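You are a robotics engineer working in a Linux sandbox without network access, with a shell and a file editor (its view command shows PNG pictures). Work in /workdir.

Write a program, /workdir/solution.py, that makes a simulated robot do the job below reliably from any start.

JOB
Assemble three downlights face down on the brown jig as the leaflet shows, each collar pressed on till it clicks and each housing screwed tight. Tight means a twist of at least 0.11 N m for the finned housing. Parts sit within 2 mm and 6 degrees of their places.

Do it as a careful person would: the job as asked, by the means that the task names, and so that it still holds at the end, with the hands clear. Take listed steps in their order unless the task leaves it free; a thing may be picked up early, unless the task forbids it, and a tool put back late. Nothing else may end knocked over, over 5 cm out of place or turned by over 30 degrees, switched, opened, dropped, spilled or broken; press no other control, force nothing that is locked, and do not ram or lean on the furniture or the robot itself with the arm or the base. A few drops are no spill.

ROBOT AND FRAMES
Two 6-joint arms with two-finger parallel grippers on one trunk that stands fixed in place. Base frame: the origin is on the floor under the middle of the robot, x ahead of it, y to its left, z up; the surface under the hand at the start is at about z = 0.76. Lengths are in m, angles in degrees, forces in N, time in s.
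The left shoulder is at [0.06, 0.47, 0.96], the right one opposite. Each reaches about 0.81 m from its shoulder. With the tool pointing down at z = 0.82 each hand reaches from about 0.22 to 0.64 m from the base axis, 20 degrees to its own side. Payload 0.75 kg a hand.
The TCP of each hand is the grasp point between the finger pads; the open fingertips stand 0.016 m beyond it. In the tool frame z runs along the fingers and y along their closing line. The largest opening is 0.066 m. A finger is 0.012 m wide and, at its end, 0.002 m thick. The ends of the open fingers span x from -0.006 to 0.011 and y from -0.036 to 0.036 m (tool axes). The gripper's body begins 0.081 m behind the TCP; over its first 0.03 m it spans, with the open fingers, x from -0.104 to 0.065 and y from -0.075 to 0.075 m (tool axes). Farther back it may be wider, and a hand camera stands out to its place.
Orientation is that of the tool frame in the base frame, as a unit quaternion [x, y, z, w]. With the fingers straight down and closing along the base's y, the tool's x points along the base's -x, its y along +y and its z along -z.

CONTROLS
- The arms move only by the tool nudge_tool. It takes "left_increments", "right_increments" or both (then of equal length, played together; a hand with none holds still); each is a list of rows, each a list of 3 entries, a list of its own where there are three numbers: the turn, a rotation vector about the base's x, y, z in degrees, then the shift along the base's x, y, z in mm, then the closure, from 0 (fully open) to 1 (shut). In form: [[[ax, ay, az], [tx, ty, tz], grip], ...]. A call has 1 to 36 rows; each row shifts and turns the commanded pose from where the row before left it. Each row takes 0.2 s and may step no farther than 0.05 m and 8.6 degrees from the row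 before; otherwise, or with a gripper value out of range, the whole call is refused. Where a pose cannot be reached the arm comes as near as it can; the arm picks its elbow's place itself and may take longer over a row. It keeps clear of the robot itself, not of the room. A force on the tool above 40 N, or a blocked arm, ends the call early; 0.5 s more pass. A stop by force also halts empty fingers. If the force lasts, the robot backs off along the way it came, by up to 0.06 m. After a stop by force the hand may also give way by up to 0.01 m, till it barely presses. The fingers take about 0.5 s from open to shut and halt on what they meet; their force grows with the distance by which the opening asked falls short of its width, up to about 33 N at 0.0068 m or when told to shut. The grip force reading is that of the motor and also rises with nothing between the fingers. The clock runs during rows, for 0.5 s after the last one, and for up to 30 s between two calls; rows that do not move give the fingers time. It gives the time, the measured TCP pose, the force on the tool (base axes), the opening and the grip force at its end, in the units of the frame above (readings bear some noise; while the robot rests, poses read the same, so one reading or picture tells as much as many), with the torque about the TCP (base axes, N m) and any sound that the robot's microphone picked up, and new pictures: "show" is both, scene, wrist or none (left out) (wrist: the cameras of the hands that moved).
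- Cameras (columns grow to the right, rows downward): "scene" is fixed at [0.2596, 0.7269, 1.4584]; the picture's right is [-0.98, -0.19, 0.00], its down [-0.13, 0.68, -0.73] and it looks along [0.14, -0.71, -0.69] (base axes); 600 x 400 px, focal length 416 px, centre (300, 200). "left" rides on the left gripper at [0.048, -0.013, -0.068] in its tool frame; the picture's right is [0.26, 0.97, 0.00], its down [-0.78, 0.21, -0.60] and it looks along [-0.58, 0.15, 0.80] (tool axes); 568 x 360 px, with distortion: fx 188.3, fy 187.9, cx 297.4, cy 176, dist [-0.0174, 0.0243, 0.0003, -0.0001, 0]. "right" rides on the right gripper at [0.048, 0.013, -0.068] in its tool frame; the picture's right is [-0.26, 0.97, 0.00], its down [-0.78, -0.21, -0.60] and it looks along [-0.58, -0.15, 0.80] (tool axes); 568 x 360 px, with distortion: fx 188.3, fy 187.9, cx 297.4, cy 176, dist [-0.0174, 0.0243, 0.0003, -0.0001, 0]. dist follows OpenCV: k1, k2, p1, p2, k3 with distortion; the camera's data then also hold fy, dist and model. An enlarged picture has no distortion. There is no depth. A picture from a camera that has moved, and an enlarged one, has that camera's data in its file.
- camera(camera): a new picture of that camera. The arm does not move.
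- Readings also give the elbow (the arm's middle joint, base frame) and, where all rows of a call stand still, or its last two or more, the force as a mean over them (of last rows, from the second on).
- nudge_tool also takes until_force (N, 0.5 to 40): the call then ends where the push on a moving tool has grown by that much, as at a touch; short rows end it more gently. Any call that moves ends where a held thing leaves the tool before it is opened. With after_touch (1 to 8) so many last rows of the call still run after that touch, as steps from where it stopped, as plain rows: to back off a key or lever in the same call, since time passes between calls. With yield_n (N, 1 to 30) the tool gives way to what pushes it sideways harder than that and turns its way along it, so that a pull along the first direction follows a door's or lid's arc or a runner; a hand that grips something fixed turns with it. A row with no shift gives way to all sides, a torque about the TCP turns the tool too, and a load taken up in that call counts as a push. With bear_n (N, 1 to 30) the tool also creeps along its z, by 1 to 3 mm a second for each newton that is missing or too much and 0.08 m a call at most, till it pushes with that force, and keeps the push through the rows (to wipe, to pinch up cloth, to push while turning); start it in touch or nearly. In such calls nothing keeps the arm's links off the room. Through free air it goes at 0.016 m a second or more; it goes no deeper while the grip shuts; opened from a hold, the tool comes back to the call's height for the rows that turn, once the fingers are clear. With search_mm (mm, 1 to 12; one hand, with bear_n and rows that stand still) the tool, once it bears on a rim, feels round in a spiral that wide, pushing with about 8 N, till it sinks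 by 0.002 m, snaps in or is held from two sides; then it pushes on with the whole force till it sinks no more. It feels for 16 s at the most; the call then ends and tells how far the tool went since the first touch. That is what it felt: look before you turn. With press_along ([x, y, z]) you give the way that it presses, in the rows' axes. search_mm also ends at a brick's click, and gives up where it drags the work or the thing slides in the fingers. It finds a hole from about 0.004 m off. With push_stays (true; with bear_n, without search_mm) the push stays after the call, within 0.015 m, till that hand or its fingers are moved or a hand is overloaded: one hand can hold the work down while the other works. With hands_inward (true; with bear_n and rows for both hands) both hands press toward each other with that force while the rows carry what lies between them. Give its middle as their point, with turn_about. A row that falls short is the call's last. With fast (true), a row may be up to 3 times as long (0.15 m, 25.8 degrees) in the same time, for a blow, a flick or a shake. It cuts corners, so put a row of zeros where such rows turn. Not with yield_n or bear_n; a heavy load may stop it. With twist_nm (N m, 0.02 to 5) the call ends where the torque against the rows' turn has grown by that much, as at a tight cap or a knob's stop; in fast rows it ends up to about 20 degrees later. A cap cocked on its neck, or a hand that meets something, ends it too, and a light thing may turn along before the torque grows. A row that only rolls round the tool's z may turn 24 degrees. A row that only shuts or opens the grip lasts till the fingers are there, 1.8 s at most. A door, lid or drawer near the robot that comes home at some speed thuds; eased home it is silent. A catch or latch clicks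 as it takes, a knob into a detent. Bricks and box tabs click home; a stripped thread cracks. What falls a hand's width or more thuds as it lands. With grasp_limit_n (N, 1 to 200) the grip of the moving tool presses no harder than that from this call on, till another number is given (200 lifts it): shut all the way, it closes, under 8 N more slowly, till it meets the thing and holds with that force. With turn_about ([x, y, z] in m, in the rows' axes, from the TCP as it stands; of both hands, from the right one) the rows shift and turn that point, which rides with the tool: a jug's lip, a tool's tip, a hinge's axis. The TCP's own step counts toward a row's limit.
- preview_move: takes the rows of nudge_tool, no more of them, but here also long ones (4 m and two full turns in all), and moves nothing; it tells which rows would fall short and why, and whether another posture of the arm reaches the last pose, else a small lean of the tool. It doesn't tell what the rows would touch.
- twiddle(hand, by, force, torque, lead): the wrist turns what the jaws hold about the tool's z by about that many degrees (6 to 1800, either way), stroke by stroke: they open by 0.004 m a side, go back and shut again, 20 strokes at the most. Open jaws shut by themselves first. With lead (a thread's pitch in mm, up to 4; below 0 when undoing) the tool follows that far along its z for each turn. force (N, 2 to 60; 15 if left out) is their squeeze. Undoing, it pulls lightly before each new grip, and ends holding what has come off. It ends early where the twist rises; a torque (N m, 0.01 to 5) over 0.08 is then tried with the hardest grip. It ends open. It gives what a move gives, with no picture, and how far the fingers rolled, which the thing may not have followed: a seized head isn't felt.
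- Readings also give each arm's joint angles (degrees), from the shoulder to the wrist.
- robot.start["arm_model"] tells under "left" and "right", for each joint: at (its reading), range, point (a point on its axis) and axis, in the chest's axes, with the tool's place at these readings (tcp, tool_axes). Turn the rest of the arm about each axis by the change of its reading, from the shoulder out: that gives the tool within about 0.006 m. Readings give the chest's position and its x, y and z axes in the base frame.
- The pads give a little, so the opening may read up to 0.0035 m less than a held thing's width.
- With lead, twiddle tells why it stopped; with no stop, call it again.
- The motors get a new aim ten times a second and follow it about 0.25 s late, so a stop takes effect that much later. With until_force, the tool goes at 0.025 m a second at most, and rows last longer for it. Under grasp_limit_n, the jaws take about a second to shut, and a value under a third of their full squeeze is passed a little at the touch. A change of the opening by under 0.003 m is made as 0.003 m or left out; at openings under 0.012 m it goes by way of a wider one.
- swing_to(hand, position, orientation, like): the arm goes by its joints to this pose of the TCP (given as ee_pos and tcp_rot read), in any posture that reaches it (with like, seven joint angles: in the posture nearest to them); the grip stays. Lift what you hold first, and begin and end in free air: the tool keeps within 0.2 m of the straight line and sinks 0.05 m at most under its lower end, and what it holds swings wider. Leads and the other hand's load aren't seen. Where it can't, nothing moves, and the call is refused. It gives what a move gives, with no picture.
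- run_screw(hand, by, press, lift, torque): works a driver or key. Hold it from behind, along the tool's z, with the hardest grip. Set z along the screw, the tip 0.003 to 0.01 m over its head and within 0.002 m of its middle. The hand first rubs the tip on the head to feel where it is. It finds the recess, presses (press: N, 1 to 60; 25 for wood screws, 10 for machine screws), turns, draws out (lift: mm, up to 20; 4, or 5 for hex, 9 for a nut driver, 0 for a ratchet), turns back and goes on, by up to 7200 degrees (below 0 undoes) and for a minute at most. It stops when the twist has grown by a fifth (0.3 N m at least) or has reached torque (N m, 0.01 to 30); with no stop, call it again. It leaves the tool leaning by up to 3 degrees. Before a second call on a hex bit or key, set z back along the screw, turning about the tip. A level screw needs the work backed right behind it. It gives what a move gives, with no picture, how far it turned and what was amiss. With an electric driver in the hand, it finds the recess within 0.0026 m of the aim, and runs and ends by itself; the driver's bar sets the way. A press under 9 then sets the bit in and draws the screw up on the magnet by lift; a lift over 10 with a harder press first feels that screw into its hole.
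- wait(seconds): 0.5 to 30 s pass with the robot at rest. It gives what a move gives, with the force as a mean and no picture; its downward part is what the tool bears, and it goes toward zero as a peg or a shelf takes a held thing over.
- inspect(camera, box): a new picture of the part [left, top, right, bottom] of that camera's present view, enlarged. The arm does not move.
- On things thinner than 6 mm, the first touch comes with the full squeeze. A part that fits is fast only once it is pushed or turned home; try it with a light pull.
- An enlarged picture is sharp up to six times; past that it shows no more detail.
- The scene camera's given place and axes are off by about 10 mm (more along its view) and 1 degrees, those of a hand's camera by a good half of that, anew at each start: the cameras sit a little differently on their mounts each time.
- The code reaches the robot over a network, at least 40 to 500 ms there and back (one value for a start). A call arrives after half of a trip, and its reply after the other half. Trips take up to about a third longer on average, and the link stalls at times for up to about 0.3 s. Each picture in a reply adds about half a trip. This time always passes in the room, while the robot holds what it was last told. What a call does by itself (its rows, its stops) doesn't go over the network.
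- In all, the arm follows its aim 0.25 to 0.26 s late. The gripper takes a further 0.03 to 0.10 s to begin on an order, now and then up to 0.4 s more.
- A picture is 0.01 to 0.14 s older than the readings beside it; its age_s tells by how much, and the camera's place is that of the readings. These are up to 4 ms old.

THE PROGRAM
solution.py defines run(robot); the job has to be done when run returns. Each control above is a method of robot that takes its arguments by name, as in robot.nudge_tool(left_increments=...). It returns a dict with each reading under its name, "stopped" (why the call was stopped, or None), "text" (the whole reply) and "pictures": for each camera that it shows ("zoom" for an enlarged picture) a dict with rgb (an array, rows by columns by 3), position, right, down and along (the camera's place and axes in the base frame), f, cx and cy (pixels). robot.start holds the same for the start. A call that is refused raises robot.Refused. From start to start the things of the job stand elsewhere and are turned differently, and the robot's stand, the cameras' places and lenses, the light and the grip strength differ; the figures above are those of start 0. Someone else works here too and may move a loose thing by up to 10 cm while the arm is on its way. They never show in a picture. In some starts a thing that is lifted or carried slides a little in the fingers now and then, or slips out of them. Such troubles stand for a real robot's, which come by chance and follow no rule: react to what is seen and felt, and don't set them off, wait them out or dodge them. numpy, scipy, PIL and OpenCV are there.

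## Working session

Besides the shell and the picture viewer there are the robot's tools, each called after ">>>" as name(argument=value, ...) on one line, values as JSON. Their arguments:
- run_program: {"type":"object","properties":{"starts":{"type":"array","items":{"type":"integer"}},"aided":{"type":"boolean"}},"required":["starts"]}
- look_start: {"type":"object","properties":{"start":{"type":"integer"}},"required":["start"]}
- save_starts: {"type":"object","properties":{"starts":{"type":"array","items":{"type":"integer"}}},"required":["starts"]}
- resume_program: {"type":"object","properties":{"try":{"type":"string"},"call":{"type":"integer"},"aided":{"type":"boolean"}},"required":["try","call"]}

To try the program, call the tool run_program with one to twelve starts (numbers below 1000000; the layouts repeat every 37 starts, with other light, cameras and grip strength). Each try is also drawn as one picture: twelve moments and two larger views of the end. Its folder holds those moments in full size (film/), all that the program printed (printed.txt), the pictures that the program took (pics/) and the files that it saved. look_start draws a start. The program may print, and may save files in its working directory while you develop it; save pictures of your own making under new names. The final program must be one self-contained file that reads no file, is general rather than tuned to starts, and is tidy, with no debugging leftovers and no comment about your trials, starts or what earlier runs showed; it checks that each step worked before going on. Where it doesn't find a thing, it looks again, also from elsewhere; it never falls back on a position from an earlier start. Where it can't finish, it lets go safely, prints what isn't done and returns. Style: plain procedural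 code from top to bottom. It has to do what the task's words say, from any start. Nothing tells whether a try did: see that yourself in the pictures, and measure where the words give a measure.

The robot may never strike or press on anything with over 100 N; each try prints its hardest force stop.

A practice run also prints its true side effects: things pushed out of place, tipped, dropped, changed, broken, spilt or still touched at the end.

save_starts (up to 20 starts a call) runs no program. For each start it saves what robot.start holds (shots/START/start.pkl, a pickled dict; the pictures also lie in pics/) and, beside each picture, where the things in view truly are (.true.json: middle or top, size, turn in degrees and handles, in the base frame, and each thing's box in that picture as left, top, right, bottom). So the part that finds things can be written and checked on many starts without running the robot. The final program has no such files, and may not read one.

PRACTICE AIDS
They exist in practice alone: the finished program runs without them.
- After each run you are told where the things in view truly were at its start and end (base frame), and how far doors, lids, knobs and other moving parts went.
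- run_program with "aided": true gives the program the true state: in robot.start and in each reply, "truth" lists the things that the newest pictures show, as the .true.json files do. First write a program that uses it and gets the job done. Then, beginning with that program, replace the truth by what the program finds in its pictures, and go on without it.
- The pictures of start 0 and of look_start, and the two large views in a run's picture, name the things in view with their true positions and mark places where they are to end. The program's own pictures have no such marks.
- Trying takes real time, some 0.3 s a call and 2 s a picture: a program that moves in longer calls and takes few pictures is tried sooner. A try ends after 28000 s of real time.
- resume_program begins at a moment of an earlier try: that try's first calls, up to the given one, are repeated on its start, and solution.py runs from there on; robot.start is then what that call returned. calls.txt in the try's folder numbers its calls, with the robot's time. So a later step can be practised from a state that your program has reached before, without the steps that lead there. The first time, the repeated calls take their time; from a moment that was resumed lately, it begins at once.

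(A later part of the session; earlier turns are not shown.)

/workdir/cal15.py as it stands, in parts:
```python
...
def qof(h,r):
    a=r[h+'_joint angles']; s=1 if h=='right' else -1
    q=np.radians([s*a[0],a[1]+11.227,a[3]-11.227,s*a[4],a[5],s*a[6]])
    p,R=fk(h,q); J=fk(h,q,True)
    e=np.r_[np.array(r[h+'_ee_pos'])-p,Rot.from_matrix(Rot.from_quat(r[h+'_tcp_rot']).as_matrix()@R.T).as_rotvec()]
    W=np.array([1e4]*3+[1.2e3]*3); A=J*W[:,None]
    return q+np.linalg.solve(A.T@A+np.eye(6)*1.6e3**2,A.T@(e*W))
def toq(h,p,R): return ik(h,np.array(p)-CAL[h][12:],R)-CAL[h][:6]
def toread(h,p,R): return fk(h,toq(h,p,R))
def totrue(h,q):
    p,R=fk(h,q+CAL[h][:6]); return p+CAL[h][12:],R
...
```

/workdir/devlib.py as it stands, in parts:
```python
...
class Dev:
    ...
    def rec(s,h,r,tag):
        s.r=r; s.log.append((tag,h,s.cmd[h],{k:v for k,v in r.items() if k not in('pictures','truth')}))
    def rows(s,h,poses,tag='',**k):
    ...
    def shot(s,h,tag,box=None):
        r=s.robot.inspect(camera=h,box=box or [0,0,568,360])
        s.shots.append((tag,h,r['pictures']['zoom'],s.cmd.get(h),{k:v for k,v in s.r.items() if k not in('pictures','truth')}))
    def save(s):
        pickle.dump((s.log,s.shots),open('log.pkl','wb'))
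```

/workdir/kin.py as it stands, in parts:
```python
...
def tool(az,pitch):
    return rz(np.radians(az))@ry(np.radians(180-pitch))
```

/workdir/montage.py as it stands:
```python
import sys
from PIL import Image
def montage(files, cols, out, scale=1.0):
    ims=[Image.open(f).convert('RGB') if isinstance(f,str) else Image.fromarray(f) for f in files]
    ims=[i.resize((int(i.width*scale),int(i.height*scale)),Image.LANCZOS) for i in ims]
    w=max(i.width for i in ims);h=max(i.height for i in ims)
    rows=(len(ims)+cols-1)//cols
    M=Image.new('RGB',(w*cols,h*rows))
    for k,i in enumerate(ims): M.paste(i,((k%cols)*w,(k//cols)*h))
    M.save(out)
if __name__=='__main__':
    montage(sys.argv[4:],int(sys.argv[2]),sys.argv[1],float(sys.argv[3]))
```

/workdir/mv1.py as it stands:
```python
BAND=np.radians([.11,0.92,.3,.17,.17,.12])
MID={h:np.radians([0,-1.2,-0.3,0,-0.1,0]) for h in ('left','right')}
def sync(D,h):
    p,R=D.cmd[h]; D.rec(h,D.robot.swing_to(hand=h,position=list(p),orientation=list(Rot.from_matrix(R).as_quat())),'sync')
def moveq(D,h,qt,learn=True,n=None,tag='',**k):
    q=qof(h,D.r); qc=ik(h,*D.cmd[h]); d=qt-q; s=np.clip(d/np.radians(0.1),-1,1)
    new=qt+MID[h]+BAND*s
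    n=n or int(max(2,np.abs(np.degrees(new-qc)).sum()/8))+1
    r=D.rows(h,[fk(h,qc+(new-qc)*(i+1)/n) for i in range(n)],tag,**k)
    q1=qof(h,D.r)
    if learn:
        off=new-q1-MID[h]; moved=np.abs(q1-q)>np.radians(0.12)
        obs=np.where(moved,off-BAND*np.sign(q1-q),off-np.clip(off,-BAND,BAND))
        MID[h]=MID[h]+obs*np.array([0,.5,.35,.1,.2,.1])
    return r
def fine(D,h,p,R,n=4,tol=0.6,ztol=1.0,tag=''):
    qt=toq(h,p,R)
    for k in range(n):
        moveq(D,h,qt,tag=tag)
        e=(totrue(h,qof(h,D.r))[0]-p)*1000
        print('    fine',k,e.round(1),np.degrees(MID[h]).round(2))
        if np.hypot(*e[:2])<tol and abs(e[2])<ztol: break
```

```bash
cd /workdir; cat tv.py ba1.py t6.py; ls runs shots start0 start0/pics
```

```text
import numpy as np,cv2,json,glob,pickle
from kin import *
from montage import montage
np.set_printoptions(precision=3,suppress=True,linewidth=200)
def truth(s):
    seen={}
    for f in glob.glob(f'shots/{s%37}/pics/*.true.json'):
        for t in json.load(open(f))['things']: seen[(t['name'],tuple(t['centre']))]=t
    return list(seen.values())
def camof(p):
    return np.array(p['position'],float),Rot.from_matrix(np.array([p['right'],p['down'],p['along']]).T).as_matrix()
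def proj(p,P,cam=None):
    c,R=cam or camof(p)
    Q=(np.asarray(P)-c)@R
    return Q[...,:2]/Q[...,2:]*p['f']+[p['cx'],p['cy']],Q[...,2]
def back(p,uv,z,cam=None):
    c,R=cam or camof(p)
    uv=np.asarray(uv,float)
    d=np.concatenate([(uv-[p['cx'],p['cy']])/p['f'],np.ones(uv.shape[:-1]+(1,))],-1)@R.T
    return c+d*((z-c[2])/d[...,2:])
def circ(c,r,z,n=60):
    a=np.linspace(0,2*np.pi,n,endpoint=False); return np.stack([c[0]+r*np.cos(a),c[1]+r*np.sin(a),0*a+z],1)
from tv import *
from scipy.optimize import least_squares
from scipy.ndimage import map_coordinates
log,shots=pickle.load(open('runs/006_start15/log.pkl','rb'))
T=truth(15)
T+= [dict(name='finned housing',centre=[0.636,-0.139,0.791])]
# params
names=['jx','jy','jyaw','near','far','half','zt','pitch','br','bz','ledr','ledz','ledR','holer','holez','flr','flz']
P0=dict(jx=0.4675,jy=-0.0235,jyaw=0,near=0.061,far=0.051,half=0.170,zt=0.772,pitch=0.112,br=0.0168,bz=0.778,ledr=0.0098,ledz=0.7694,ledR=0.0142,holer=0.0105,holez=0.783,flr=0.035,flz=0.762)
leds=[t['centre'] for t in T if 'led' in t['name']]; bowls=[t['centre'] for t in T if 'bowl' in t['name']]; rings=[t['centre'] for t in T if 'ring' in t['name']]
def model(P,c,side):
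    """points, outward offset points, channel, sign"""
    out=[]
    J=rz(P['jyaw']); o=np.array([P['jx'],P['jy'],0])
    cl=(c-o)@J
    for k,(a,b,n) in enumerate((((-P['near'],-P['half']),(-P['near'],P['half']),(-1,0)),((P['far'],-P['half']),(P['far'],P['half']),(1,0)),((-P['near'],-P['half']),(P['far'],-P['half']),(0,-1)),((-P['near'],P['half']),(P['far'],P['half']),(0,1)))):
        a=np.array(a);b=np.array(b);n=np.array(n)
        m=60 if k<2 else 20
        s=np.linspace(0.03,0.97,m)[:,None]; pts=a+(b-a)*s
        z=0.7603 if side[k] else P['zt']-0.0003
        pts=np.c_[pts,np.full(m,z)]
        out.append((pts@J.T+o,np.tile(np.r_[(b-a)/np.linalg.norm(b-a),0]@J.T,(m,1)),np.tile(np.r_[n,0]@J.T,(m,1)),1,-1))
    def ring(cc,r,z,ch,sg,n=32):
        p=circ(cc,r,z,n); u=circ([0,0],1,0,n)
        out.append((p,np.cross([0,0,1],u),u,ch,sg))
    for k in (-1,0,1): ring(o+J@[0,k*P['pitch'],0],P['br'],P['bz'],0,-1)
    for l in leds: ring(l,P['ledr'],P['ledz'],2,-1,20)
    for l in bowls: ring(l,P['holer'],P['holez'],0,1,20)
    return [np.concatenate([x[i] for x in out]) for i in range(3)]+[np.concatenate([np.full(len(x[0]),x[i]) for x in out]) for i in (3,4)]
def sides(P,c):
    cl=c-[P['jx'],P['jy'],0]
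    return [cl[0]<-P['near'],cl[0]>P['far'],cl[1]<-P['half'],cl[1]>P['half']]
def feats(rgb):
    f=cv2.GaussianBlur(rgb.astype('f4'),(0,0),0.7); s=f.sum(2)+30
    return np.stack([f.mean(2)/150,(f[...,0]-f[...,1])/60,(f[...,2]-f[...,0])/30])
def search(p,F,cam,M,rng):
    X,Tn,N,ch,sg=M
    uv,z=proj(p,X,cam); t=proj(p,X+1e-4*Tn,cam)[0]-uv; n=np.c_[-t[:,1],t[:,0]]; n/=np.linalg.norm(n,axis=1)[:,None]
    n*=np.sign(((proj(p,X+1e-4*N,cam)[0]-uv)*n).sum(1))[:,None]
    s=np.arange(-rng-1,rng+1.01,0.25); S=uv[:,None]+n[:,None]*s[:,None]
    ok=(z>0.02)&(z<0.3)&(uv[:,0]>2)&(uv[:,0]<565)&(uv[:,1]>2)&(uv[:,1]<354)
    V=map_coordinates(F,[np.repeat(ch[:,None],len(s),1),S[...,1]-OFF,S[...,0]-OFF],order=1,mode='nearest')
    G=(V[:,8:]-V[:,:-8])*sg[:,None]; s=s[4:-4]
    fm=map_coordinates(p['fm'],[S[...,1],S[...,0]],order=0,mode='constant',cval=1)[:,4:-4]
    G[fm>0]=0
    k=G.argmax(1); i=np.arange(len(k)); g=G[i,k]
    w=np.clip(G-0.6*g[:,None],0,None)*(np.abs(s-s[k][:,None])<2)
    d=(w*s).sum(1)/(w.sum(1)+1e-9)
    ok&=(g>0.12)&(k>0)&(k<len(s)-1)
    return ok,uv+n*d[:,None],n
OFF=0.0
for h in ('left','right'):
    A=np.array([p['rgb'].max(2) for tag,hh,p,_,_ in shots if hh==h])
    fm=(np.percentile(A,85,axis=0)<75).astype('u1'); fm[:100]=0
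    fm=cv2.dilate(fm,np.ones((7,7)))
    for tag,hh,p,_,_ in shots:
        if hh==h: p['fm']=fm
def camx(p,r,h,x):
    c,R=camof(p); t=np.array(r[h+'_ee_pos']); dR=Rot.from_rotvec(x[:3]).as_matrix()
    return t+x[3:]+dR@(c-t),dR@R
S=[s for s in shots if s[0]=='cal']
Fs=[feats(s[2]['rgb']) for s in S]
X=np.zeros((len(S),6)); P=dict(P0)
def fitcam(i,rng,prior,x0):
    tag,h,p,cmd,r=S[i]; cam=camx(p,r,h,X[i]); sd=sides(P,cam[0]); M=model(P,cam[0],sd)
    if rng>8: keep=M[3]==1; M=[m[keep] for m in M]
    ok,tg,n=search(p,Fs[i],cam,M,rng)
    def res(x): return np.r_[((proj(p,M[0][ok],camx(p,r,h,x))[0]-tg[ok])*n[ok]).sum(1),(x-x0)/prior]
    X[i]=least_squares(res,X[i],loss='cauchy',f_scale=max(0.4,rng/6)).x
    return sd,ok,tg,n,res(X[i])[:-6]
prior=np.array([0.01]*3+[0.001]*3)
for it in range(4):
    for i in range(len(S)):
        idx=[k for k in range(len(S)) if S[k][1]==S[i][1]]
        x0=np.median(X[idx],0) if it else np.zeros(6)
        X[i]=x0
        for rng in (30,20,10,6,4,3): o=fitcam(i,rng,prior*(1 if rng>8 else 5),x0)
    for rep in range(3):
        O=[fitcam(i,5 if it==0 else 2.5,prior*8,X[i].copy()) for i in range(len(S))]
        free=['jx','jy','jyaw','near','far','half','zt','pitch','br','bz','ledr','holer','holez']
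        def resi(i,x,PP):
            tag,h,p,cmd,r=S[i]; sd,ok,tg,n,_=O[i]; cam=camx(p,r,h,x)
            return ((proj(p,model(PP,cam[0],sd)[0][ok],cam)[0]-tg[ok])*n[ok]).sum(1)
        H=np.zeros((len(free),)*2);b=np.zeros(len(free));loc=[]
        for i in range(len(S)):
            r0=resi(i,X[i],P); w=1/(1+(r0/0.4)**2)
            A=np.array([(resi(i,X[i]+1e-6*e,P)-r0)/1e-6 for e in np.eye(6)]).T
            B=np.array([(resi(i,X[i],{**P,k:P[k]+1e-6})-r0)/1e-6 for k in free]).T
            Hi=np.linalg.inv(A.T@(A*w[:,None])+np.diag(1/(prior*8)**2)); C=A.T@(B*w[:,None])
            H+=B.T@(B*w[:,None])-C.T@Hi@C; b+=B.T@(w*r0)-C.T@Hi@(A.T@(w*r0)); loc.append((Hi,C,A.T@(w*r0)))
        d=-np.linalg.solve(H,b)
        for k,v in zip(free,d): P[k]+=v
        for i,(Hi,C,g) in enumerate(loc): X[i]-=Hi@(g+C@d)
    print({k:round(P[k]*1000,2) for k in free},np.median(np.abs(np.concatenate([o[4] for o in O]))))
for i in range(len(S)):
    tag,h,p,cmd,r=S[i]
    print(i,h,np.degrees(X[i,:3]).round(1),(X[i,3:]*1000).round(1),O[i][1].sum(),np.median(np.abs(O[i][4])).round(2),r[h+'_joint angles'])
pickle.dump((X,P),open('ba1.pkl','wb'))
ims=[]
for i in (0,5,10,20,30,45):
    tag,h,p,cmd,r=S[i]; cam=camx(p,r,h,X[i]); im=p['rgb'].copy(); im=cv2.resize(im,None,fx=1.7,fy=1.7)
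    uv,z=proj(p,model(P,cam[0],sides(P,cam[0]))[0],cam)
    for (u,v),zz,ok in zip(uv,z,O[i][1]):
        if zz>0.02: cv2.circle(im,(int((u+.5)*1.7*16-8),int((v+.5)*1.7*16-8)),16,(0,255,0) if ok else (255,0,0),-1,cv2.LINE_AA,4)
    ims.append(im)
montage(ims,2,'v/a.png')
from tv import *
from scipy.optimize import least_squares
log,shots=pickle.load(open('runs/006_start15/log.pkl','rb'))
X,P=pickle.load(open('ba1.pkl','rb'))
S=[s for s in shots if s[0]=='cal']
def rv(v): return Rot.from_rotvec(v).as_matrix()
for hand in ('right','left'):
    D=[]
    for (tag,h,p,cmd,r),x in zip(S,X):
        if h!=hand: continue
        c,R=camof(p); t=np.array(r[h+'_ee_pos']); Rt=Rot.from_quat(r[h+'_tcp_rot']).as_matrix(); dR=rv(x[:3])
        D.append((t,Rt,c,R,t+x[3:]+dR@(c-t),dR@R,ik(h,t,Rt),ik(h,*cmd)))
    print(hand,'mount',np.mean([(d[2]-d[0])@d[1] for d in D],0)*1000,np.std([(d[2]-d[0])@d[1] for d in D],0)*1000)
    Rm=Rot.from_matrix([d[1].T@d[3] for d in D]); print(Rm.mean().as_matrix().T.round(5).tolist(),np.degrees((Rm*Rm.mean().inv()).as_rotvec().std(0)))
    def basis(d,name):
        t,Rt,c,R,_,_,q,qc=d; J=fk(hand,q,True); I=np.eye(3);Z=np.zeros((3,3))
        if name=='joint': return J
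        if name=='jrot': return np.vstack([0*J[:3],J[3:]])
        if name=='mountR': return np.vstack([np.cross(Rt.T,t-c).T,Rt])
        if name=='mountT': return np.vstack([Rt,Z])
        if name=='baseT': return np.vstack([I,Z])
        if name=='rotT': return np.vstack([Z,I])
        if name=='baseR': return np.vstack([np.cross(I,t-SHOULDER[hand]).T,I])
        if name=='grav':
            g=np.array([0,0,-1.]); s=SHOULDER[hand]; R2=rz(q[0])@ry(q[1]); e=s+UPPER*R2[:,2]; w=t-HAND*Rt[:,2]; m=w+0.1*Rt[:,2]
            tq=np.array([0,np.cross((e-s)*.5*1+(0.5*(e+w)-s)*1+(m-s)*1,g)@J[3:,1],np.cross((w-e)*.5+(m-e),g)@J[3:,2],np.cross(m-w,g)@J[3:,3],np.cross(m-w,g)@J[3:,4],0])
            return (J*tq)[:,1:5]
        if name=='scale': return J*(q-np.mean([d[6] for d in D],0))
        if name=='play': return J*np.sign(qc-q-np.radians([0,-1.3,-.3,0,0,.15]))
    y=np.array([np.r_[x[3:],x[:3]] for s,x in zip(S,X) if s[1]==hand]); W=np.array([1/.0004]*3+[1/np.radians(.12)]*3)
    for names in (['baseT','rotT'],['baseT','rotT','mountT','mountR'],['joint','mountT','mountR'],['joint','mountT','mountR','baseT'],['jrot','mountT','mountR','baseT'],['jrot','mountT','mountR','baseT','rotT'],['joint','mountT','mountR','grav'],['joint','mountT','mountR','baseT','baseR'],['joint','mountT','mountR','baseT','baseR','grav'],['joint','mountT','mountR','baseT','baseR','scale'],['joint','mountT','mountR','baseT','baseR','play'],['joint','jrot','mountT','mountR','baseT','baseR']):
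        A=np.array([np.hstack([basis(d,n) for n in names]) for d in D])
        Aw=(A*W[:,None]).reshape(-1,A.shape[2]); th=np.linalg.solve(Aw.T@Aw+np.eye(A.shape[2])/0.05**2,Aw.T@(y*W).ravel())
        res=y-A@th
        print(names,(res[:,:3].std(0)*1000).round(2),np.degrees(res[:,3:].std(0)).round(2)); print('     ',(th*1000).round(1))
runs:
002_start15
003_start15
004_start15
005_start15
006_start15
007_start15
008_start15
009_start15
010_start15
011_start15
012_start15
013_start15
014_start15
015_start15
016_start15
017_start15
018_start15
019_start15

shots:
0
1
10
11
12
13
14
15
16
17
18
19
2
3
4
5
6
7
8
9

start0:
pics

start0/pics:
000_left.json
000_left.png
000_right.json
000_right.png
000_scene.json
000_scene.png
```

```bash
cd /workdir; cat runs/016_start15/solution.py | sed -n '100,250p'; cat montage.py; ls shots/15 shots/15/pics; ls runs/016_start15 runs/016_start15/pics | head -60
```

```text
        MID[h]=MID[h]+obs*np.array([0,.5,.35,.1,.2,.1])
    return r
def fine(D,h,p,R,n=4,tol=0.6,ztol=1.0,tag=''):
    qt=toq(h,p,R)
    for k in range(n):
        moveq(D,h,qt,tag=tag)
        e=(totrue(h,qof(h,D.r))[0]-p)*1000
        print('    fine',k,e.round(1),np.degrees(MID[h]).round(2))
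        if np.hypot(*e[:2])<tol and abs(e[2])<ztol: break
def run(robot):
    np.set_printoptions(suppress=True,linewidth=200,precision=2)
    D=Dev(robot)
    def now(h): return totrue(h,qof(h,D.r))
    def grip(h,g):
        D.g[h]=g; D.rows(h,[D.cmd[h]]); D.rec(h,robot.wait(seconds=0.5),'w'); print('  width',D.r[h+'_width'],D.r[h+'_gripper_force'])
    def zoom(h,tag,P,rad):
        p,R=now(h); s=1 if h=='right' else -1
        M=np.array([[-0.25624*s,0.96661,0],[-0.77551,-0.20571*s,-0.59689],[-0.577,-0.15279*s,0.80233]])
        Q=M@(R.T@(np.array(P)-p)-[0.0475,0.0126*s,-0.068]); u,v=Q[:2]/Q[2]*188+[297,176]; k=min(rad/Q[2]*188,175)
        u=np.clip(u,k*1.58,568-k*1.58); v=np.clip(v,k,360-k)
        D.shot(h,tag,[int(u-k*1.58),int(v-k),int(u+k*1.58),int(v+k)])
    park={'left':([0.3,0.3,0.98],tool(0,0)),'right':([0.3,-0.3,0.98],tool(0,0))}
    for h in park: moveq(D,h,toq(h,*park[h]),False); sync(D,h)
    ST=np.array([0.46994,-0.02503,0]); Z=np.array([0,0,1.])
    for name,h,xy,tip,az,az2,pitch,w,seat,rad in (('ring','left',[0.412,0.255],0.7665,-42,-30,27,0.066,0.7715,0.05),('bowl','left',[0.296,0.081],0.780,-55,-50,24,0.05,0.774,0.04),('lens','left',[0.382,0.054],0.7635,-52,-50,24,0.04,0.7976,0.03),
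                       ('collar','right',[0.499,-0.25],0.767,27,47,14,0.055,0.792,0.035),('led','right',[0.367,-0.06],0.7635,50,47,14,0.045,0.81,0.03)):
        print(name); C=np.array(xy+[0.76]); R=tool(az,pitch); T=C+Z*(tip-0.76)-R[:,2]*0.016
        D.g[h]=1-w/0.066
        moveq(D,h,toq(h,T+Z*0.11,R)); fine(D,h,T+Z*0.04,R,1); zoom(h,name+'_pre',C+Z*0.01,rad*1.2)
        fine(D,h,T+Z*0.015,R,3,1); fine(D,h,T,R,3,0.8)
        grip(h,1); p,Rn=now(h); off=Rn.T@(C-p); off[1]=0; Rg=Rn.T
        zoom(h,name+'_shut',C+Z*0.01,rad)
        moveq(D,h,toq(h,T+Z*0.08,R))
        R=tool(az2,pitch)
        def at(z): return ST+Z*z-R@off
        def where(): p,Rn=now(h); return (p+Rn@off-ST)*1000
        moveq(D,h,toq(h,at(seat+0.06),R)); fine(D,h,at(seat+0.035),R,1); zoom(h,name+'_hover35',ST+Z*(seat+0.02),rad*1.3)
        fine(D,h,at(seat+0.018),R,4,0.5); zoom(h,name+'_hover18',ST+Z*(seat+0.01),rad*1.2)
        for z in np.arange(0.014,-0.0125,-0.003):
            r=moveq(D,h,toq(h,at(seat+z),R),z>0.012); print('  down',round((seat+z)*1000,1),where(),r[h+'_contact_force'],r['stopped'],r.get('sound'))
        zoom(h,name+'_down',ST+Z*(seat+0.01),rad*1.2)
        if name=='collar':
            for f in (5,10,15,20,25):
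                r=D.rows(h,[D.cmd[h]]*10,bear_n=f,press_along=[0,0,-1]); print('  bear',f,where(),r[h+'_contact_force'],r['stopped'],[l for l in r['text'].split('\n') if not l.startswith(('left','right','chest'))])
        grip(h,1-w/0.066)
        D.go(h,D.cmd[h][0]+Z*0.07,D.cmd[h][1],step=0.015)
        D.cmd[h]=fk(h,qof(h,D.r)); sync(D,h)
        fine(D,h,at(seat+0.04),R,1); zoom(h,name+'_after',ST+Z*seat,0.05)
        moveq(D,h,toq(h,at(seat+0.1),R))
        if name in('lens','led'): moveq(D,h,toq(h,*park[h]))
        D.save()
import sys
from PIL import Image
def montage(files, cols, out, scale=1.0):
    ims=[Image.open(f).convert('RGB') if isinstance(f,str) else Image.fromarray(f) for f in files]
    ims=[i.resize((int(i.width*scale),int(i.height*scale)),Image.LANCZOS) for i in ims]
    w=max(i.width for i in ims);h=max(i.height for i in ims)
    rows=(len(ims)+cols-1)//cols
    M=Image.new('RGB',(w*cols,h*rows))
    for k,i in enumerate(ims): M.paste(i,((k%cols)*w,(k//cols)*h))
    M.save(out)
if __name__=='__main__':
    montage(sys.argv[4:],int(sys.argv[2]),sys.argv[1],float(sys.argv[3]))
shots/15:
pics
start.pkl

shots/15/pics:
000_left.json
000_left.png
000_left.true.json
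000_right.json
000_right.png
000_right.true.json
000_scene.json
000_scene.png
000_scene.true.json
runs/016_start15:
calls.txt
film
film.png
log.pkl
pics
printed.txt
solution.py

runs/016_start15/pics:
000_left.json
000_left.png
000_right.json
000_right.png
000_scene.json
000_scene.png
009_zoom.json
009_zoom.png
017_zoom.json
017_zoom.png
023_zoom.json
023_zoom.png
029_zoom.json
029_zoom.png
040_zoom.json
040_zoom.png
047_zoom.json
047_zoom.png
053_zoom.json
053_zoom.png
061_zoom.json
061_zoom.png
066_zoom.json
066_zoom.png
072_zoom.json
072_zoom.png
083_zoom.json
083_zoom.png
090_zoom.json
090_zoom.png
095_zoom.json
095_zoom.png
103_zoom.json
103_zoom.png
108_zoom.json
108_zoom.png
114_zoom.json
114_zoom.png
125_zoom.json
125_zoom.png
132_zoom.json
132_zoom.png
138_zoom.json
138_zoom.png
146_zoom.json
146_zoom.png
151_zoom.json
151_zoom.png
156_zoom.json
156_zoom.png
```

View /workdir/start0/pics/000_scene.png

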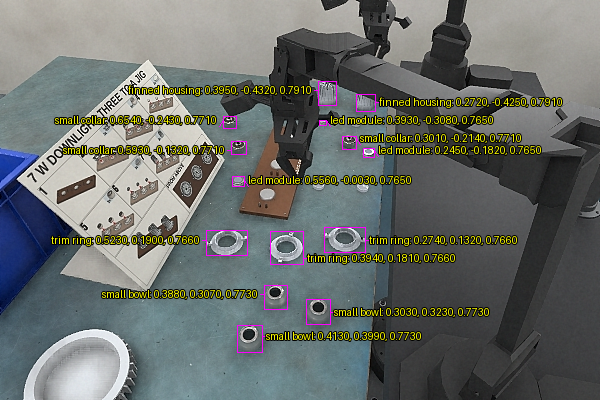

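```bash
cd /workdir; cat > t10.py <<'E'
from tv import *
log,shots=pickle.load(open('runs/016_start15/log.pkl','rb'))
print([s[0] for s in shots])
montage([s[2]['rgb'] for s in shots if s[0].split('_')[1] in('pre','hover18','after')],3,'v/a.png',0.9)
log,shots=pickle.load(open('runs/010_start15/log.pkl','rb'))
print([s[0] for s in shots])
E
python t10.py; python -c "
import json
print(json.load(open('shots/15/pics/000_scene.true.json')))" | head -c 2500
```

```text
['ring_pre', 'ring_shut', 'ring_hover35', 'ring_hover18', 'ring_down', 'ring_after', 'bowl_pre', 'bowl_shut', 'bowl_hover35', 'bowl_hover18', 'bowl_down', 'bowl_after', 'lens_pre', 'lens_shut', 'lens_hover35', 'lens_hover18', 'lens_down', 'lens_after', 'collar_pre', 'collar_shut', 'collar_hover35', 'collar_hover18', 'collar_down', 'collar_after', 'led_pre', 'led_shut', 'led_hover35', 'led_hover18', 'led_down', 'led_after']
['led_pre', 'led_at', 'led_shut', 'led_up', 'led_side0', 'led_side35', 'led_side70', 'lens_pre', 'lens_at', 'lens_shut', 'lens_up', 'lens_side0', 'lens_side35', 'lens_side70', 'collar_pre', 'collar_at', 'collar_shut', 'collar_up', 'collar_side0', 'collar_side35', 'collar_side70', 'bowl_pre', 'bowl_at', 'bowl_shut', 'bowl_up', 'bowl_side0', 'bowl_side35', 'bowl_side70', 'ring_pre', 'ring_at', 'ring_shut', 'ring_up', 'ring_side0', 'ring_side35', 'ring_side70', 'housing_pre', 'housing_at', 'housing_shut', 'housing_up', 'housing_side0', 'housing_side35', 'housing_side70']
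{'time_s': 0.0, 'things': [{'name': 'trim ring', 'centre': [0.289, 0.279, 0.766], 'size': [0.088, 0.07, 0.013], 'yaw': 74.0, 'tilt': 0, 'foot_top_z': [0.76, 0.773], 'box': [328, 317, 371, 355]}, {'name': 'small bowl', 'centre': [0.296, 0.081, 0.773], 'size': [0.044, 0.044, 0.026], 'yaw': 134.0, 'tilt': 0, 'foot_top_z': [0.76, 0.786], 'box': [368, 244, 391, 268]}, {'name': 'led module', 'centre': [0.552, -0.006, 0.765], 'size': [0.03, 0.029, 0.01], 'yaw': 39.0, 'tilt': 0, 'foot_top_z': [0.76, 0.769], 'box': [273, 196, 287, 207]}, {'name': 'trim ring', 'centre': [0.412, 0.255, 0.766], 'size': [0.088, 0.07, 0.013], 'yaw': -102.0, 'tilt': 0, 'foot_top_z': [0.76, 0.773], 'box': [266, 284, 307, 318]}, {'name': 'small bowl', 'centre': [0.425, 0.366, 0.773], 'size': [0.044, 0.044, 0.026], 'yaw': -161.0, 'tilt': 0, 'foot_top_z': [0.76, 0.786], 'box': [235, 330, 263, 360]}, {'name': 'spot lens', 'centre': [0.382, 0.054, 0.765], 'size': [0.027, 0.026, 0.01], 'yaw': -64.0, 'tilt': 0, 'foot_top_z': [0.76, 0.77]}, {'name': 'led module', 'centre': [0.367, -0.06, 0.765], 'size': [0.03, 0.029, 0.01], 'yaw': 172.0, 'tilt': 0, 'foot_top_z': [0.76, 0.769], 'box': [360, 204, 374, 215]}, {'name': 'trim ring', 'centre': [0.563, 0.266, 0.766], 'size': [0.088, 0.07, 0.013], 'yaw': -89.0, 'tilt': 0, 'foot_top_z': [0.76, 0.773], 'box': [189, 262, 229, 297]}, {'name': 'small bowl', 'centre': [0.573, 0.383, 0.773], 'size': [0.044, 0.044, 0.026], 'yaw': -26.0, 'tilt': 0, 'foot_top_z': [0.76, 0.786], 'box': [151, 308, 178, 336]}, {'name': 'spot lens', 'centre': [0.327, -0.159, 0.765], 'size': [0.027, 0.026, 0.01], 'yaw': -34.0, 'tilt': 0, 'foot_top_z': [0.76, 0.77]}, {'name': 'led module', 'centre': [0.43, -0.274, 0.765], 'size': [0.03, 0.029, 0.01], 'yaw': -158.0, 'tilt': 0, 'foot_top_z': [0.76, 0.769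], 'box': [363, 154, 375, 163]}, {'name': 'small collar', 'centre': [0.549, -0.166, 0.771], 'size': [0.038, 0.038, 0.023], 'yaw': -20.0, 'tilt': 0, 'foot_top_z': [0.76, 0.783], 'box': [301, 160, 317, 174]}, {'name': 'finned housing', 'centre': [0.289, -0.4, 0.791], 'size': [0.057, 0.057, 0.062], 'yaw': 50.0, 'tilt': 0, 'foot_top_z': [0.76, 0.822], 'box': [423, 124, 448, 155]}, {'name': 'small collar', 'centre': [0.595, -0.317, 0.771], 'size': [0.038, 0.038, 0.023], 'yaw': 66.0, 'tilt': 0, 'foot_top_z': [0.76, 0.783], 'box': [308, 131, 322, 143]}, {'name': 'finned housing', 'centre': [0.388, -0.356, 0.791], 'size': [0.057, 0.057, 0.062], 'yaw': -172.0, 'tilt': 0, 'foot_top_z': [0.76, 0.822]
```

View /workdir/v/a.png

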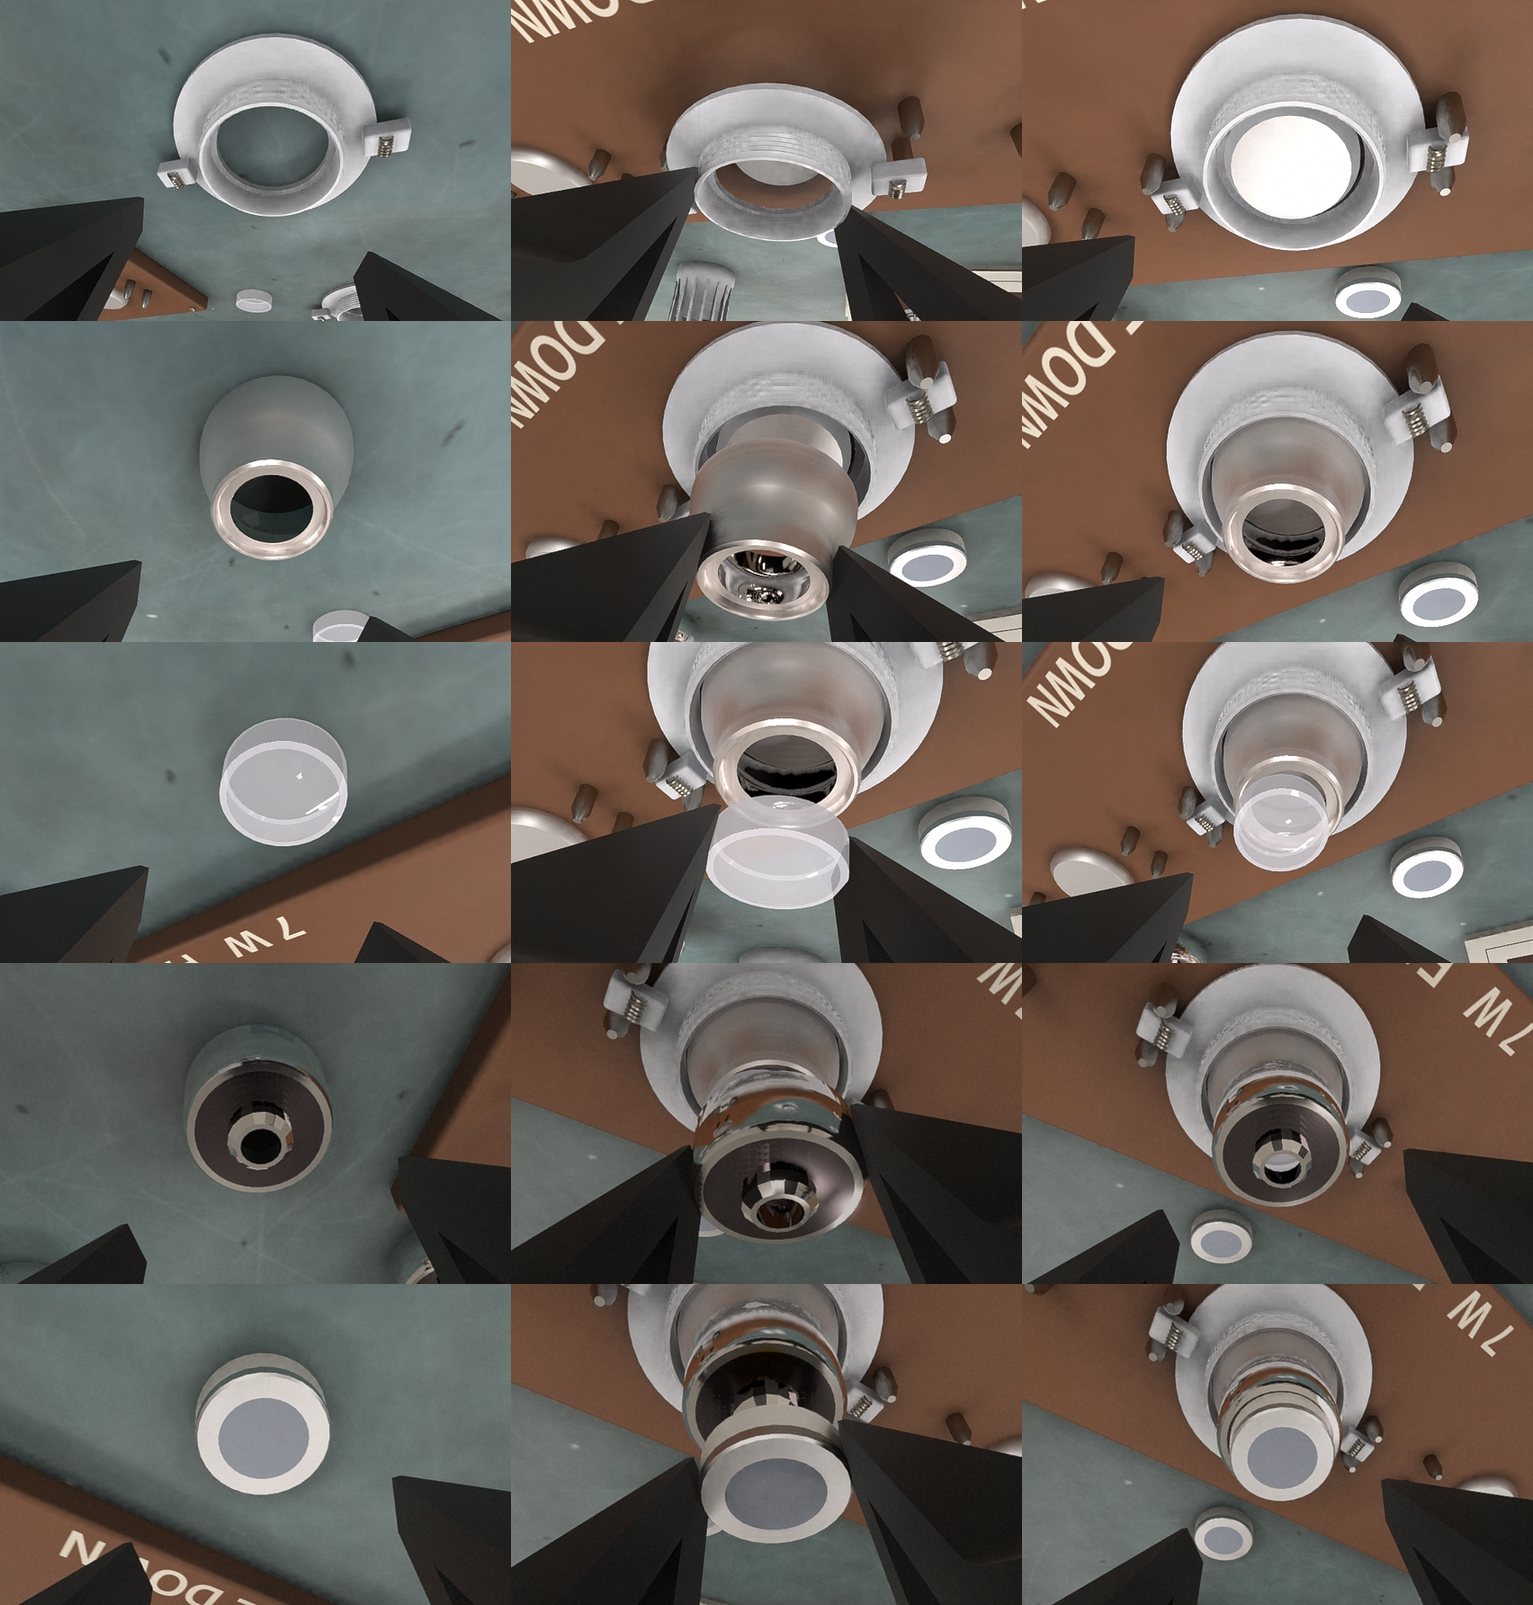

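```bash
cd /workdir; tail -5 runs/016_start15/calls.txt | cut -c1-200; cat kin.py devlib.py cal15.py mv1.py > solution.py; cat >> solution.py <<'E'
def run(robot):
    np.set_printoptions(suppress=True,linewidth=200,precision=2)
    D=Dev(robot); h='right'
    def now(h): return totrue(h,qof(h,D.r))
    def grip(h,g,**k):
        D.g[h]=g; D.rows(h,[D.cmd[h]],**k); D.rec(h,robot.wait(seconds=0.5),'w'); print('  width',D.r[h+'_width'],D.r[h+'_gripper_force'])
    def zoom(h,tag,P,rad):
        p,R=now(h); s=1 if h=='right' else -1
        M=np.array([[-0.25624*s,0.96661,0],[-0.77551,-0.20571*s,-0.59689],[-0.577,-0.15279*s,0.80233]])
        Q=M@(R.T@(np.array(P)-p)-[0.0475,0.0126*s,-0.068]); u,v=Q[:2]/Q[2]*188+[297,176]; k=min(rad/Q[2]*188,175)
        u=np.clip(u,k*1.58,568-k*1.58); v=np.clip(v,k,360-k)
        D.shot(h,tag,[int(u-k*1.58),int(v-k),int(u+k*1.58),int(v+k)])
    def extra(r): return [l for l in r['text'].split('\n') if not l.startswith(('left','right','chest'))]
    def tr():
        r=robot.camera(camera=h); T=r['truth']; T=T['things'] if isinstance(T,dict) else T
        for t in T:
            if np.hypot(t['centre'][0]-0.47,t['centre'][1]+0.025)<0.02: print('     T',{k:v for k,v in t.items() if k not in('size','box')})
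    sync(D,h)
    ST=np.array([0.46994,-0.02503,0]); Z=np.array([0,0,1.])
    for name,h,xy,tip,az,az2,pitch,w,seat,rad in (('housing','right',[0.388,-0.356],0.803,20,47,25,0.066,0.78,0.05),):
        print(name); C=np.array(xy+[0.76]); R=tool(az,pitch); T=C+Z*(tip-0.76)-R[:,2]*0.016
        D.g[h]=1-w/0.066
        moveq(D,h,toq(h,T+Z*0.11,R)); fine(D,h,T+Z*0.06,R,1); zoom(h,name+'_pre',C+Z*0.04,rad*1.2)
        fine(D,h,T+Z*0.03,R,3,1); fine(D,h,T,R,3,0.8)
        grip(h,1); p,Rn=now(h); off=Rn.T@(C-p); off[1]=0; Rg=Rn.T
        zoom(h,name+'_shut',C+Z*0.04,rad)
        moveq(D,h,toq(h,T+Z*0.1,R))
        R=tool(az2,pitch)
        def at(z): return ST+Z*z-R@off
        def where(): p,Rn=now(h); return (p+Rn@off-ST)*1000
        moveq(D,h,toq(h,at(seat+0.08),R)); fine(D,h,at(seat+0.055),R,3); zoom(h,name+'_hover55',ST+Z*(seat+0.05),rad*1.3)
        fine(D,h,at(seat+0.035),R,2); zoom(h,name+'_hover35',ST+Z*(seat+0.04),rad*1.3)
        fine(D,h,at(seat+0.018),R,4,0.5); zoom(h,name+'_hover18',ST+Z*(seat+0.03),rad*1.2)
        for z in np.arange(0.014,-0.0105,-0.003):
            r=moveq(D,h,toq(h,at(seat+z),R),z>0.012); print('  down',round((seat+z)*1000,1),where(),r[h+'_contact_force'],r['stopped'],extra(r))
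        zoom(h,name+'_down',ST+Z*(seat+0.03),rad*1.2); tr()
        r=D.rows(h,[D.cmd[h]]*10,bear_n=8,press_along=[0,0,-1],search_mm=4); print('  search',where(),r[h+'_contact_force'],r['stopped'],extra(r))
        zoom(h,name+'_search',ST+Z*(seat+0.03),rad*1.2); tr()
        D.save()
E
```

```text
187 236.5 s swing_to
188 237.7 s nudge_tool
189 237.7 s inspect
190 238.9 s nudge_tool
191 243.9 s nudge_tool
```

>>> resume_program(try="016_start15", call=191, aided=true)

```text
start 15: the program ran to its end; ended at 299 s after 36 calls; force stops 0; side effects: dl housing2 is still touched; picture: runs/020_start15/film.png
truly, at the start (base frame, m): trim ring middle [0.289, 0.279, 0.766], turned 74.0 degrees; small bowl middle [0.296, 0.081, 0.773], turned 134.0 degrees; led module middle [0.552, -0.006, 0.765], turned 39.0 degrees; trim ring middle [0.412, 0.255, 0.766], turned -102.0 degrees; small bowl middle [0.425, 0.366, 0.773], turned -161.0 degrees; spot lens middle [0.382, 0.054, 0.765], turned -64.0 degrees; led module middle [0.367, -0.06, 0.765], turned 172.0 degrees; trim ring middle [0.563, 0.266, 0.766], turned -89.0 degrees; small bowl middle [0.573, 0.383, 0.773], turned -26.0 degrees; spot lens middle [0.327, -0.159, 0.765], turned -34.0 degrees; led module middle [0.43, -0.274, 0.765], turned -158.0 degrees; small collar middle [0.549, -0.166, 0.771], turned -20.0 degrees; finned housing middle [0.289, -0.4, 0.791], turned 50.0 degrees; small collar middle [0.595, -0.317, 0.771], turned 66.0 degrees; finned housing middle [0.388, -0.356, 0.791], turned -172.0 degrees; small collar middle [0.499, -0.25, 0.771], turned -84.0 degrees
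truly, at the end (base frame, m): trim ring middle [0.289, 0.279, 0.766], turned 74.0 degrees; small bowl middle [0.47, -0.024, 0.788], turned 145.0 degrees; led module middle [0.552, -0.006, 0.765], turned 39.0 degrees; trim ring middle [0.47, -0.024, 0.779], turned -90.0 degrees; small bowl middle [0.425, 0.366, 0.773], turned -161.0 degrees; led module middle [0.47, -0.025, 0.817], turned 169.0 degrees; trim ring middle [0.563, 0.266, 0.766], turned -89.0 degrees; small bowl middle [0.573, 0.383, 0.773], turned -26.0 degrees; spot lens middle [0.327, -0.159, 0.765], turned -34.0 degrees; led module middle [0.43, -0.274, 0.765], turned -158.0 degrees; small collar middle [0.549, -0.166, 0.771], turned -20.0 degrees; finned housing middle [0.289, -0.4, 0.791], turned 50.0 degrees; finned housing middle [0.47, -0.024, 0.81], turned -148.0 degrees; small collar middle [0.47, -0.024, 0.806], turned -58.0 degrees; finned housing middle [0.636, -0.139, 0.791], turned -79.0 degrees; downlight leaflet middle [0.72, 0.204, 0.893], turned -91.0 degrees
    fine 2 [-0.9 -0.5 -3.5] [ 0.   -0.92 -0.23 -0.11 -0.12  0.06]
  width 0.0522 33.2
    fine 0 [-1.   0.1 -2.9] [ 0.   -1.25 -0.23 -0.06 -0.32  0.05]
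    fine 1 [ 0.3 -0.4 -2.9] [ 0.   -1.37 -0.23 -0.03 -0.28  0.04]
    fine 2 [-0.6 -0.3 -2.3] [ 0.   -1.46 -0.25 -0.02 -0.28  0.03]
    fine 0 [-0.7  0.3  0.4] [ 0.   -1.42 -0.28 -0.02 -0.28  0.04]
    fine 1 [-0.1 -0.6 -1. ] [ 0.   -1.42 -0.3   0.02 -0.28  0.02]
    fine 0 [-0.2  0.3  0.3] [ 0.   -1.39 -0.32  0.03 -0.25 -0.  ]
  down 794.0 [ -0.28   0.21 793.25] [0.8, 1.3, 2.6] None ['clock: 272.3']
  down 791.0 [ -0.65  -0.15 790.29] [-5.8, -8.1, 0.0] None ['clock: 273.4']
  down 788.0 [  0.02   0.77 788.07] [0.9, 1.7, 2.6] None ['clock: 274.6']
  down 785.0 [ -0.71  -0.22 784.03] [-6.1, -7.2, 1.0] None ['clock: 275.8']
  down 782.0 [ -0.1    0.48 781.79] [-0.3, -1.4, 1.8] None ['clock: 276.9']
  down 779.0 [ -0.25   0.7  779.32] [0.0, -0.4, 2.7] None ['clock: 278.1']
  down 776.0 [  0.33   1.15 778.97] [-6.0, -6.4, 3.2] None ['clock: 279.2']
  down 773.0 [  1.96   2.59 778.65] [-1.0, 0.0, 12.4] None ['clock: 280.4']
  down 770.0 [  2.13   2.59 778.66] [-3.0, -2.1, 13.4] None ['clock: 281.6']
     T {'name': 'small bowl', 'centre': [0.47, -0.025, 0.788], 'yaw': 145.0, 'tilt': 0, 'foot_top_z': [0.775, 0.801]}
     T {'name': 'trim ring', 'centre': [0.471, -0.024, 0.778], 'yaw': -90.0, 'tilt': 0, 'foot_top_z': [0.772, 0.785]}
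     T {'name': 'led module', 'centre': [0.47, -0.025, 0.817], 'yaw': 169.0, 'tilt': 0, 'foot_top_z': [0.812, 0.822]}
     T {'name': 'finned housing', 'centre': [0.471, -0.024, 0.81], 'yaw': -145.0, 'tilt': 0, 'foot_top_z': [0.779, 0.841]}
     T {'name': 'small collar', 'centre': [0.47, -0.025, 0.805], 'yaw': -58.0, 'tilt': 0, 'foot_top_z': [0.794, 0.817]}
  search [  1.9    3.78 777.32] [-4.6, -11.5, 11.3] None ['clock: 298.5', 'the right tool went since the first touch: [-0.0006, 0.001, -0.0014]']
     T {'name': 'small bowl', 'centre': [0.47, -0.024, 0.788], 'yaw': 145.0, 'tilt': 0, 'foot_top_z': [0.775, 0.801]}
     T {'name': 'trim ring', 'centre': [0.47, -0.024, 0.779], 'yaw': -90.0, 'tilt': 0, 'foot_top_z': [0.772, 0.785]}
     T {'name': 'led module', 'centre': [0.47, -0.025, 0.817], 'yaw': 169.0, 'tilt': 0, 'foot_top_z': [0.812, 0.822]}
     T {'name': 'finned housing', 'centre': [0.47, -0.024, 0.81], 'yaw': -148.0, 'tilt': 0, 'foot_top_z': [0.779, 0.841]}
     T {'name': 'small collar', 'centre': [0.47, -0.024, 0.806], 'yaw': -58.0, 'tilt': 0, 'foot_top_z': [0.794, 0.817]}
```

```bash
cd /workdir; tail -12 runs/020_start15/calls.txt | cut -c1-200; cat kin.py devlib.py cal15.py mv1.py > solution.py; cat >> solution.py <<'E'
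def run(robot):
    np.set_printoptions(suppress=True,linewidth=200,precision=2)
    D=Dev(robot); h='right'
    def now(h): return totrue(h,qof(h,D.r))
    def grip(h,g,**k):
        D.g[h]=g; D.rows(h,[D.cmd[h]]*2,**k); print('  width',D.r[h+'_width'],D.r[h+'_gripper_force'])
    def extra(r): return [l for l in r['text'].split('\n') if not l.startswith(('left','right','chest'))]
    def tr():
        r=robot.camera(camera=h); T=r['truth']; T=T['things'] if isinstance(T,dict) else T
        for t in T:
            if np.hypot(t['centre'][0]-0.47,t['centre'][1]+0.025)<0.02 and t['name'][:4] in('finn','trim'): print('     T',{k:v for k,v in t.items() if k not in('size','box')})
    ST=np.array([0.46994,-0.02503,0]); Z=np.array([0,0,1.])
    D.g[h]=0; D.rows(h,[D.cmd[h]]*3)
    pitch=25
    def pose(az,tip=0.826): R=tool(az,pitch); return toread(h,ST+Z*tip-R[:,2]*0.016,R)
    D.cmd[h]=pose(47); sync(D,h)
    az=47
    def report(tag):
        p,R=now(h); r=D.r
        print(tag,'az',round(np.degrees(np.arctan2(-R[0,1],R[1,1])),1),(p+R[:,2]*0.016-ST)*1000,r[h+'_contact_force'],r[h+'_ft_torque'],r[h+'_width'],r['stopped'],extra(r))
    for k in range(16):
        D.rows(h,[pose(a) for a in np.linspace(az,92,14)[1:]]); report('back')
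        grip(h,1); report('shut')
        for a0 in (92,62,32):
            r=D.rows(h,[pose(a) for a in np.linspace(a0,a0-30,7)[1:]],twist_nm=0.15); report('  turn'); az=a0-30
            if r['stopped']: break
        tr()
        if r['stopped']: break
        grip(h,0)
    D.save()
E
```

```text
216 274.6 s nudge_tool
217 275.8 s nudge_tool
218 276.9 s nudge_tool
219 278.1 s nudge_tool
220 279.2 s nudge_tool
221 280.4 s nudge_tool
222 281.6 s nudge_tool
223 281.6 s inspect
224 281.7 s camera
225 298.5 s nudge_tool
226 298.6 s inspect
227 298.6 s camera
```

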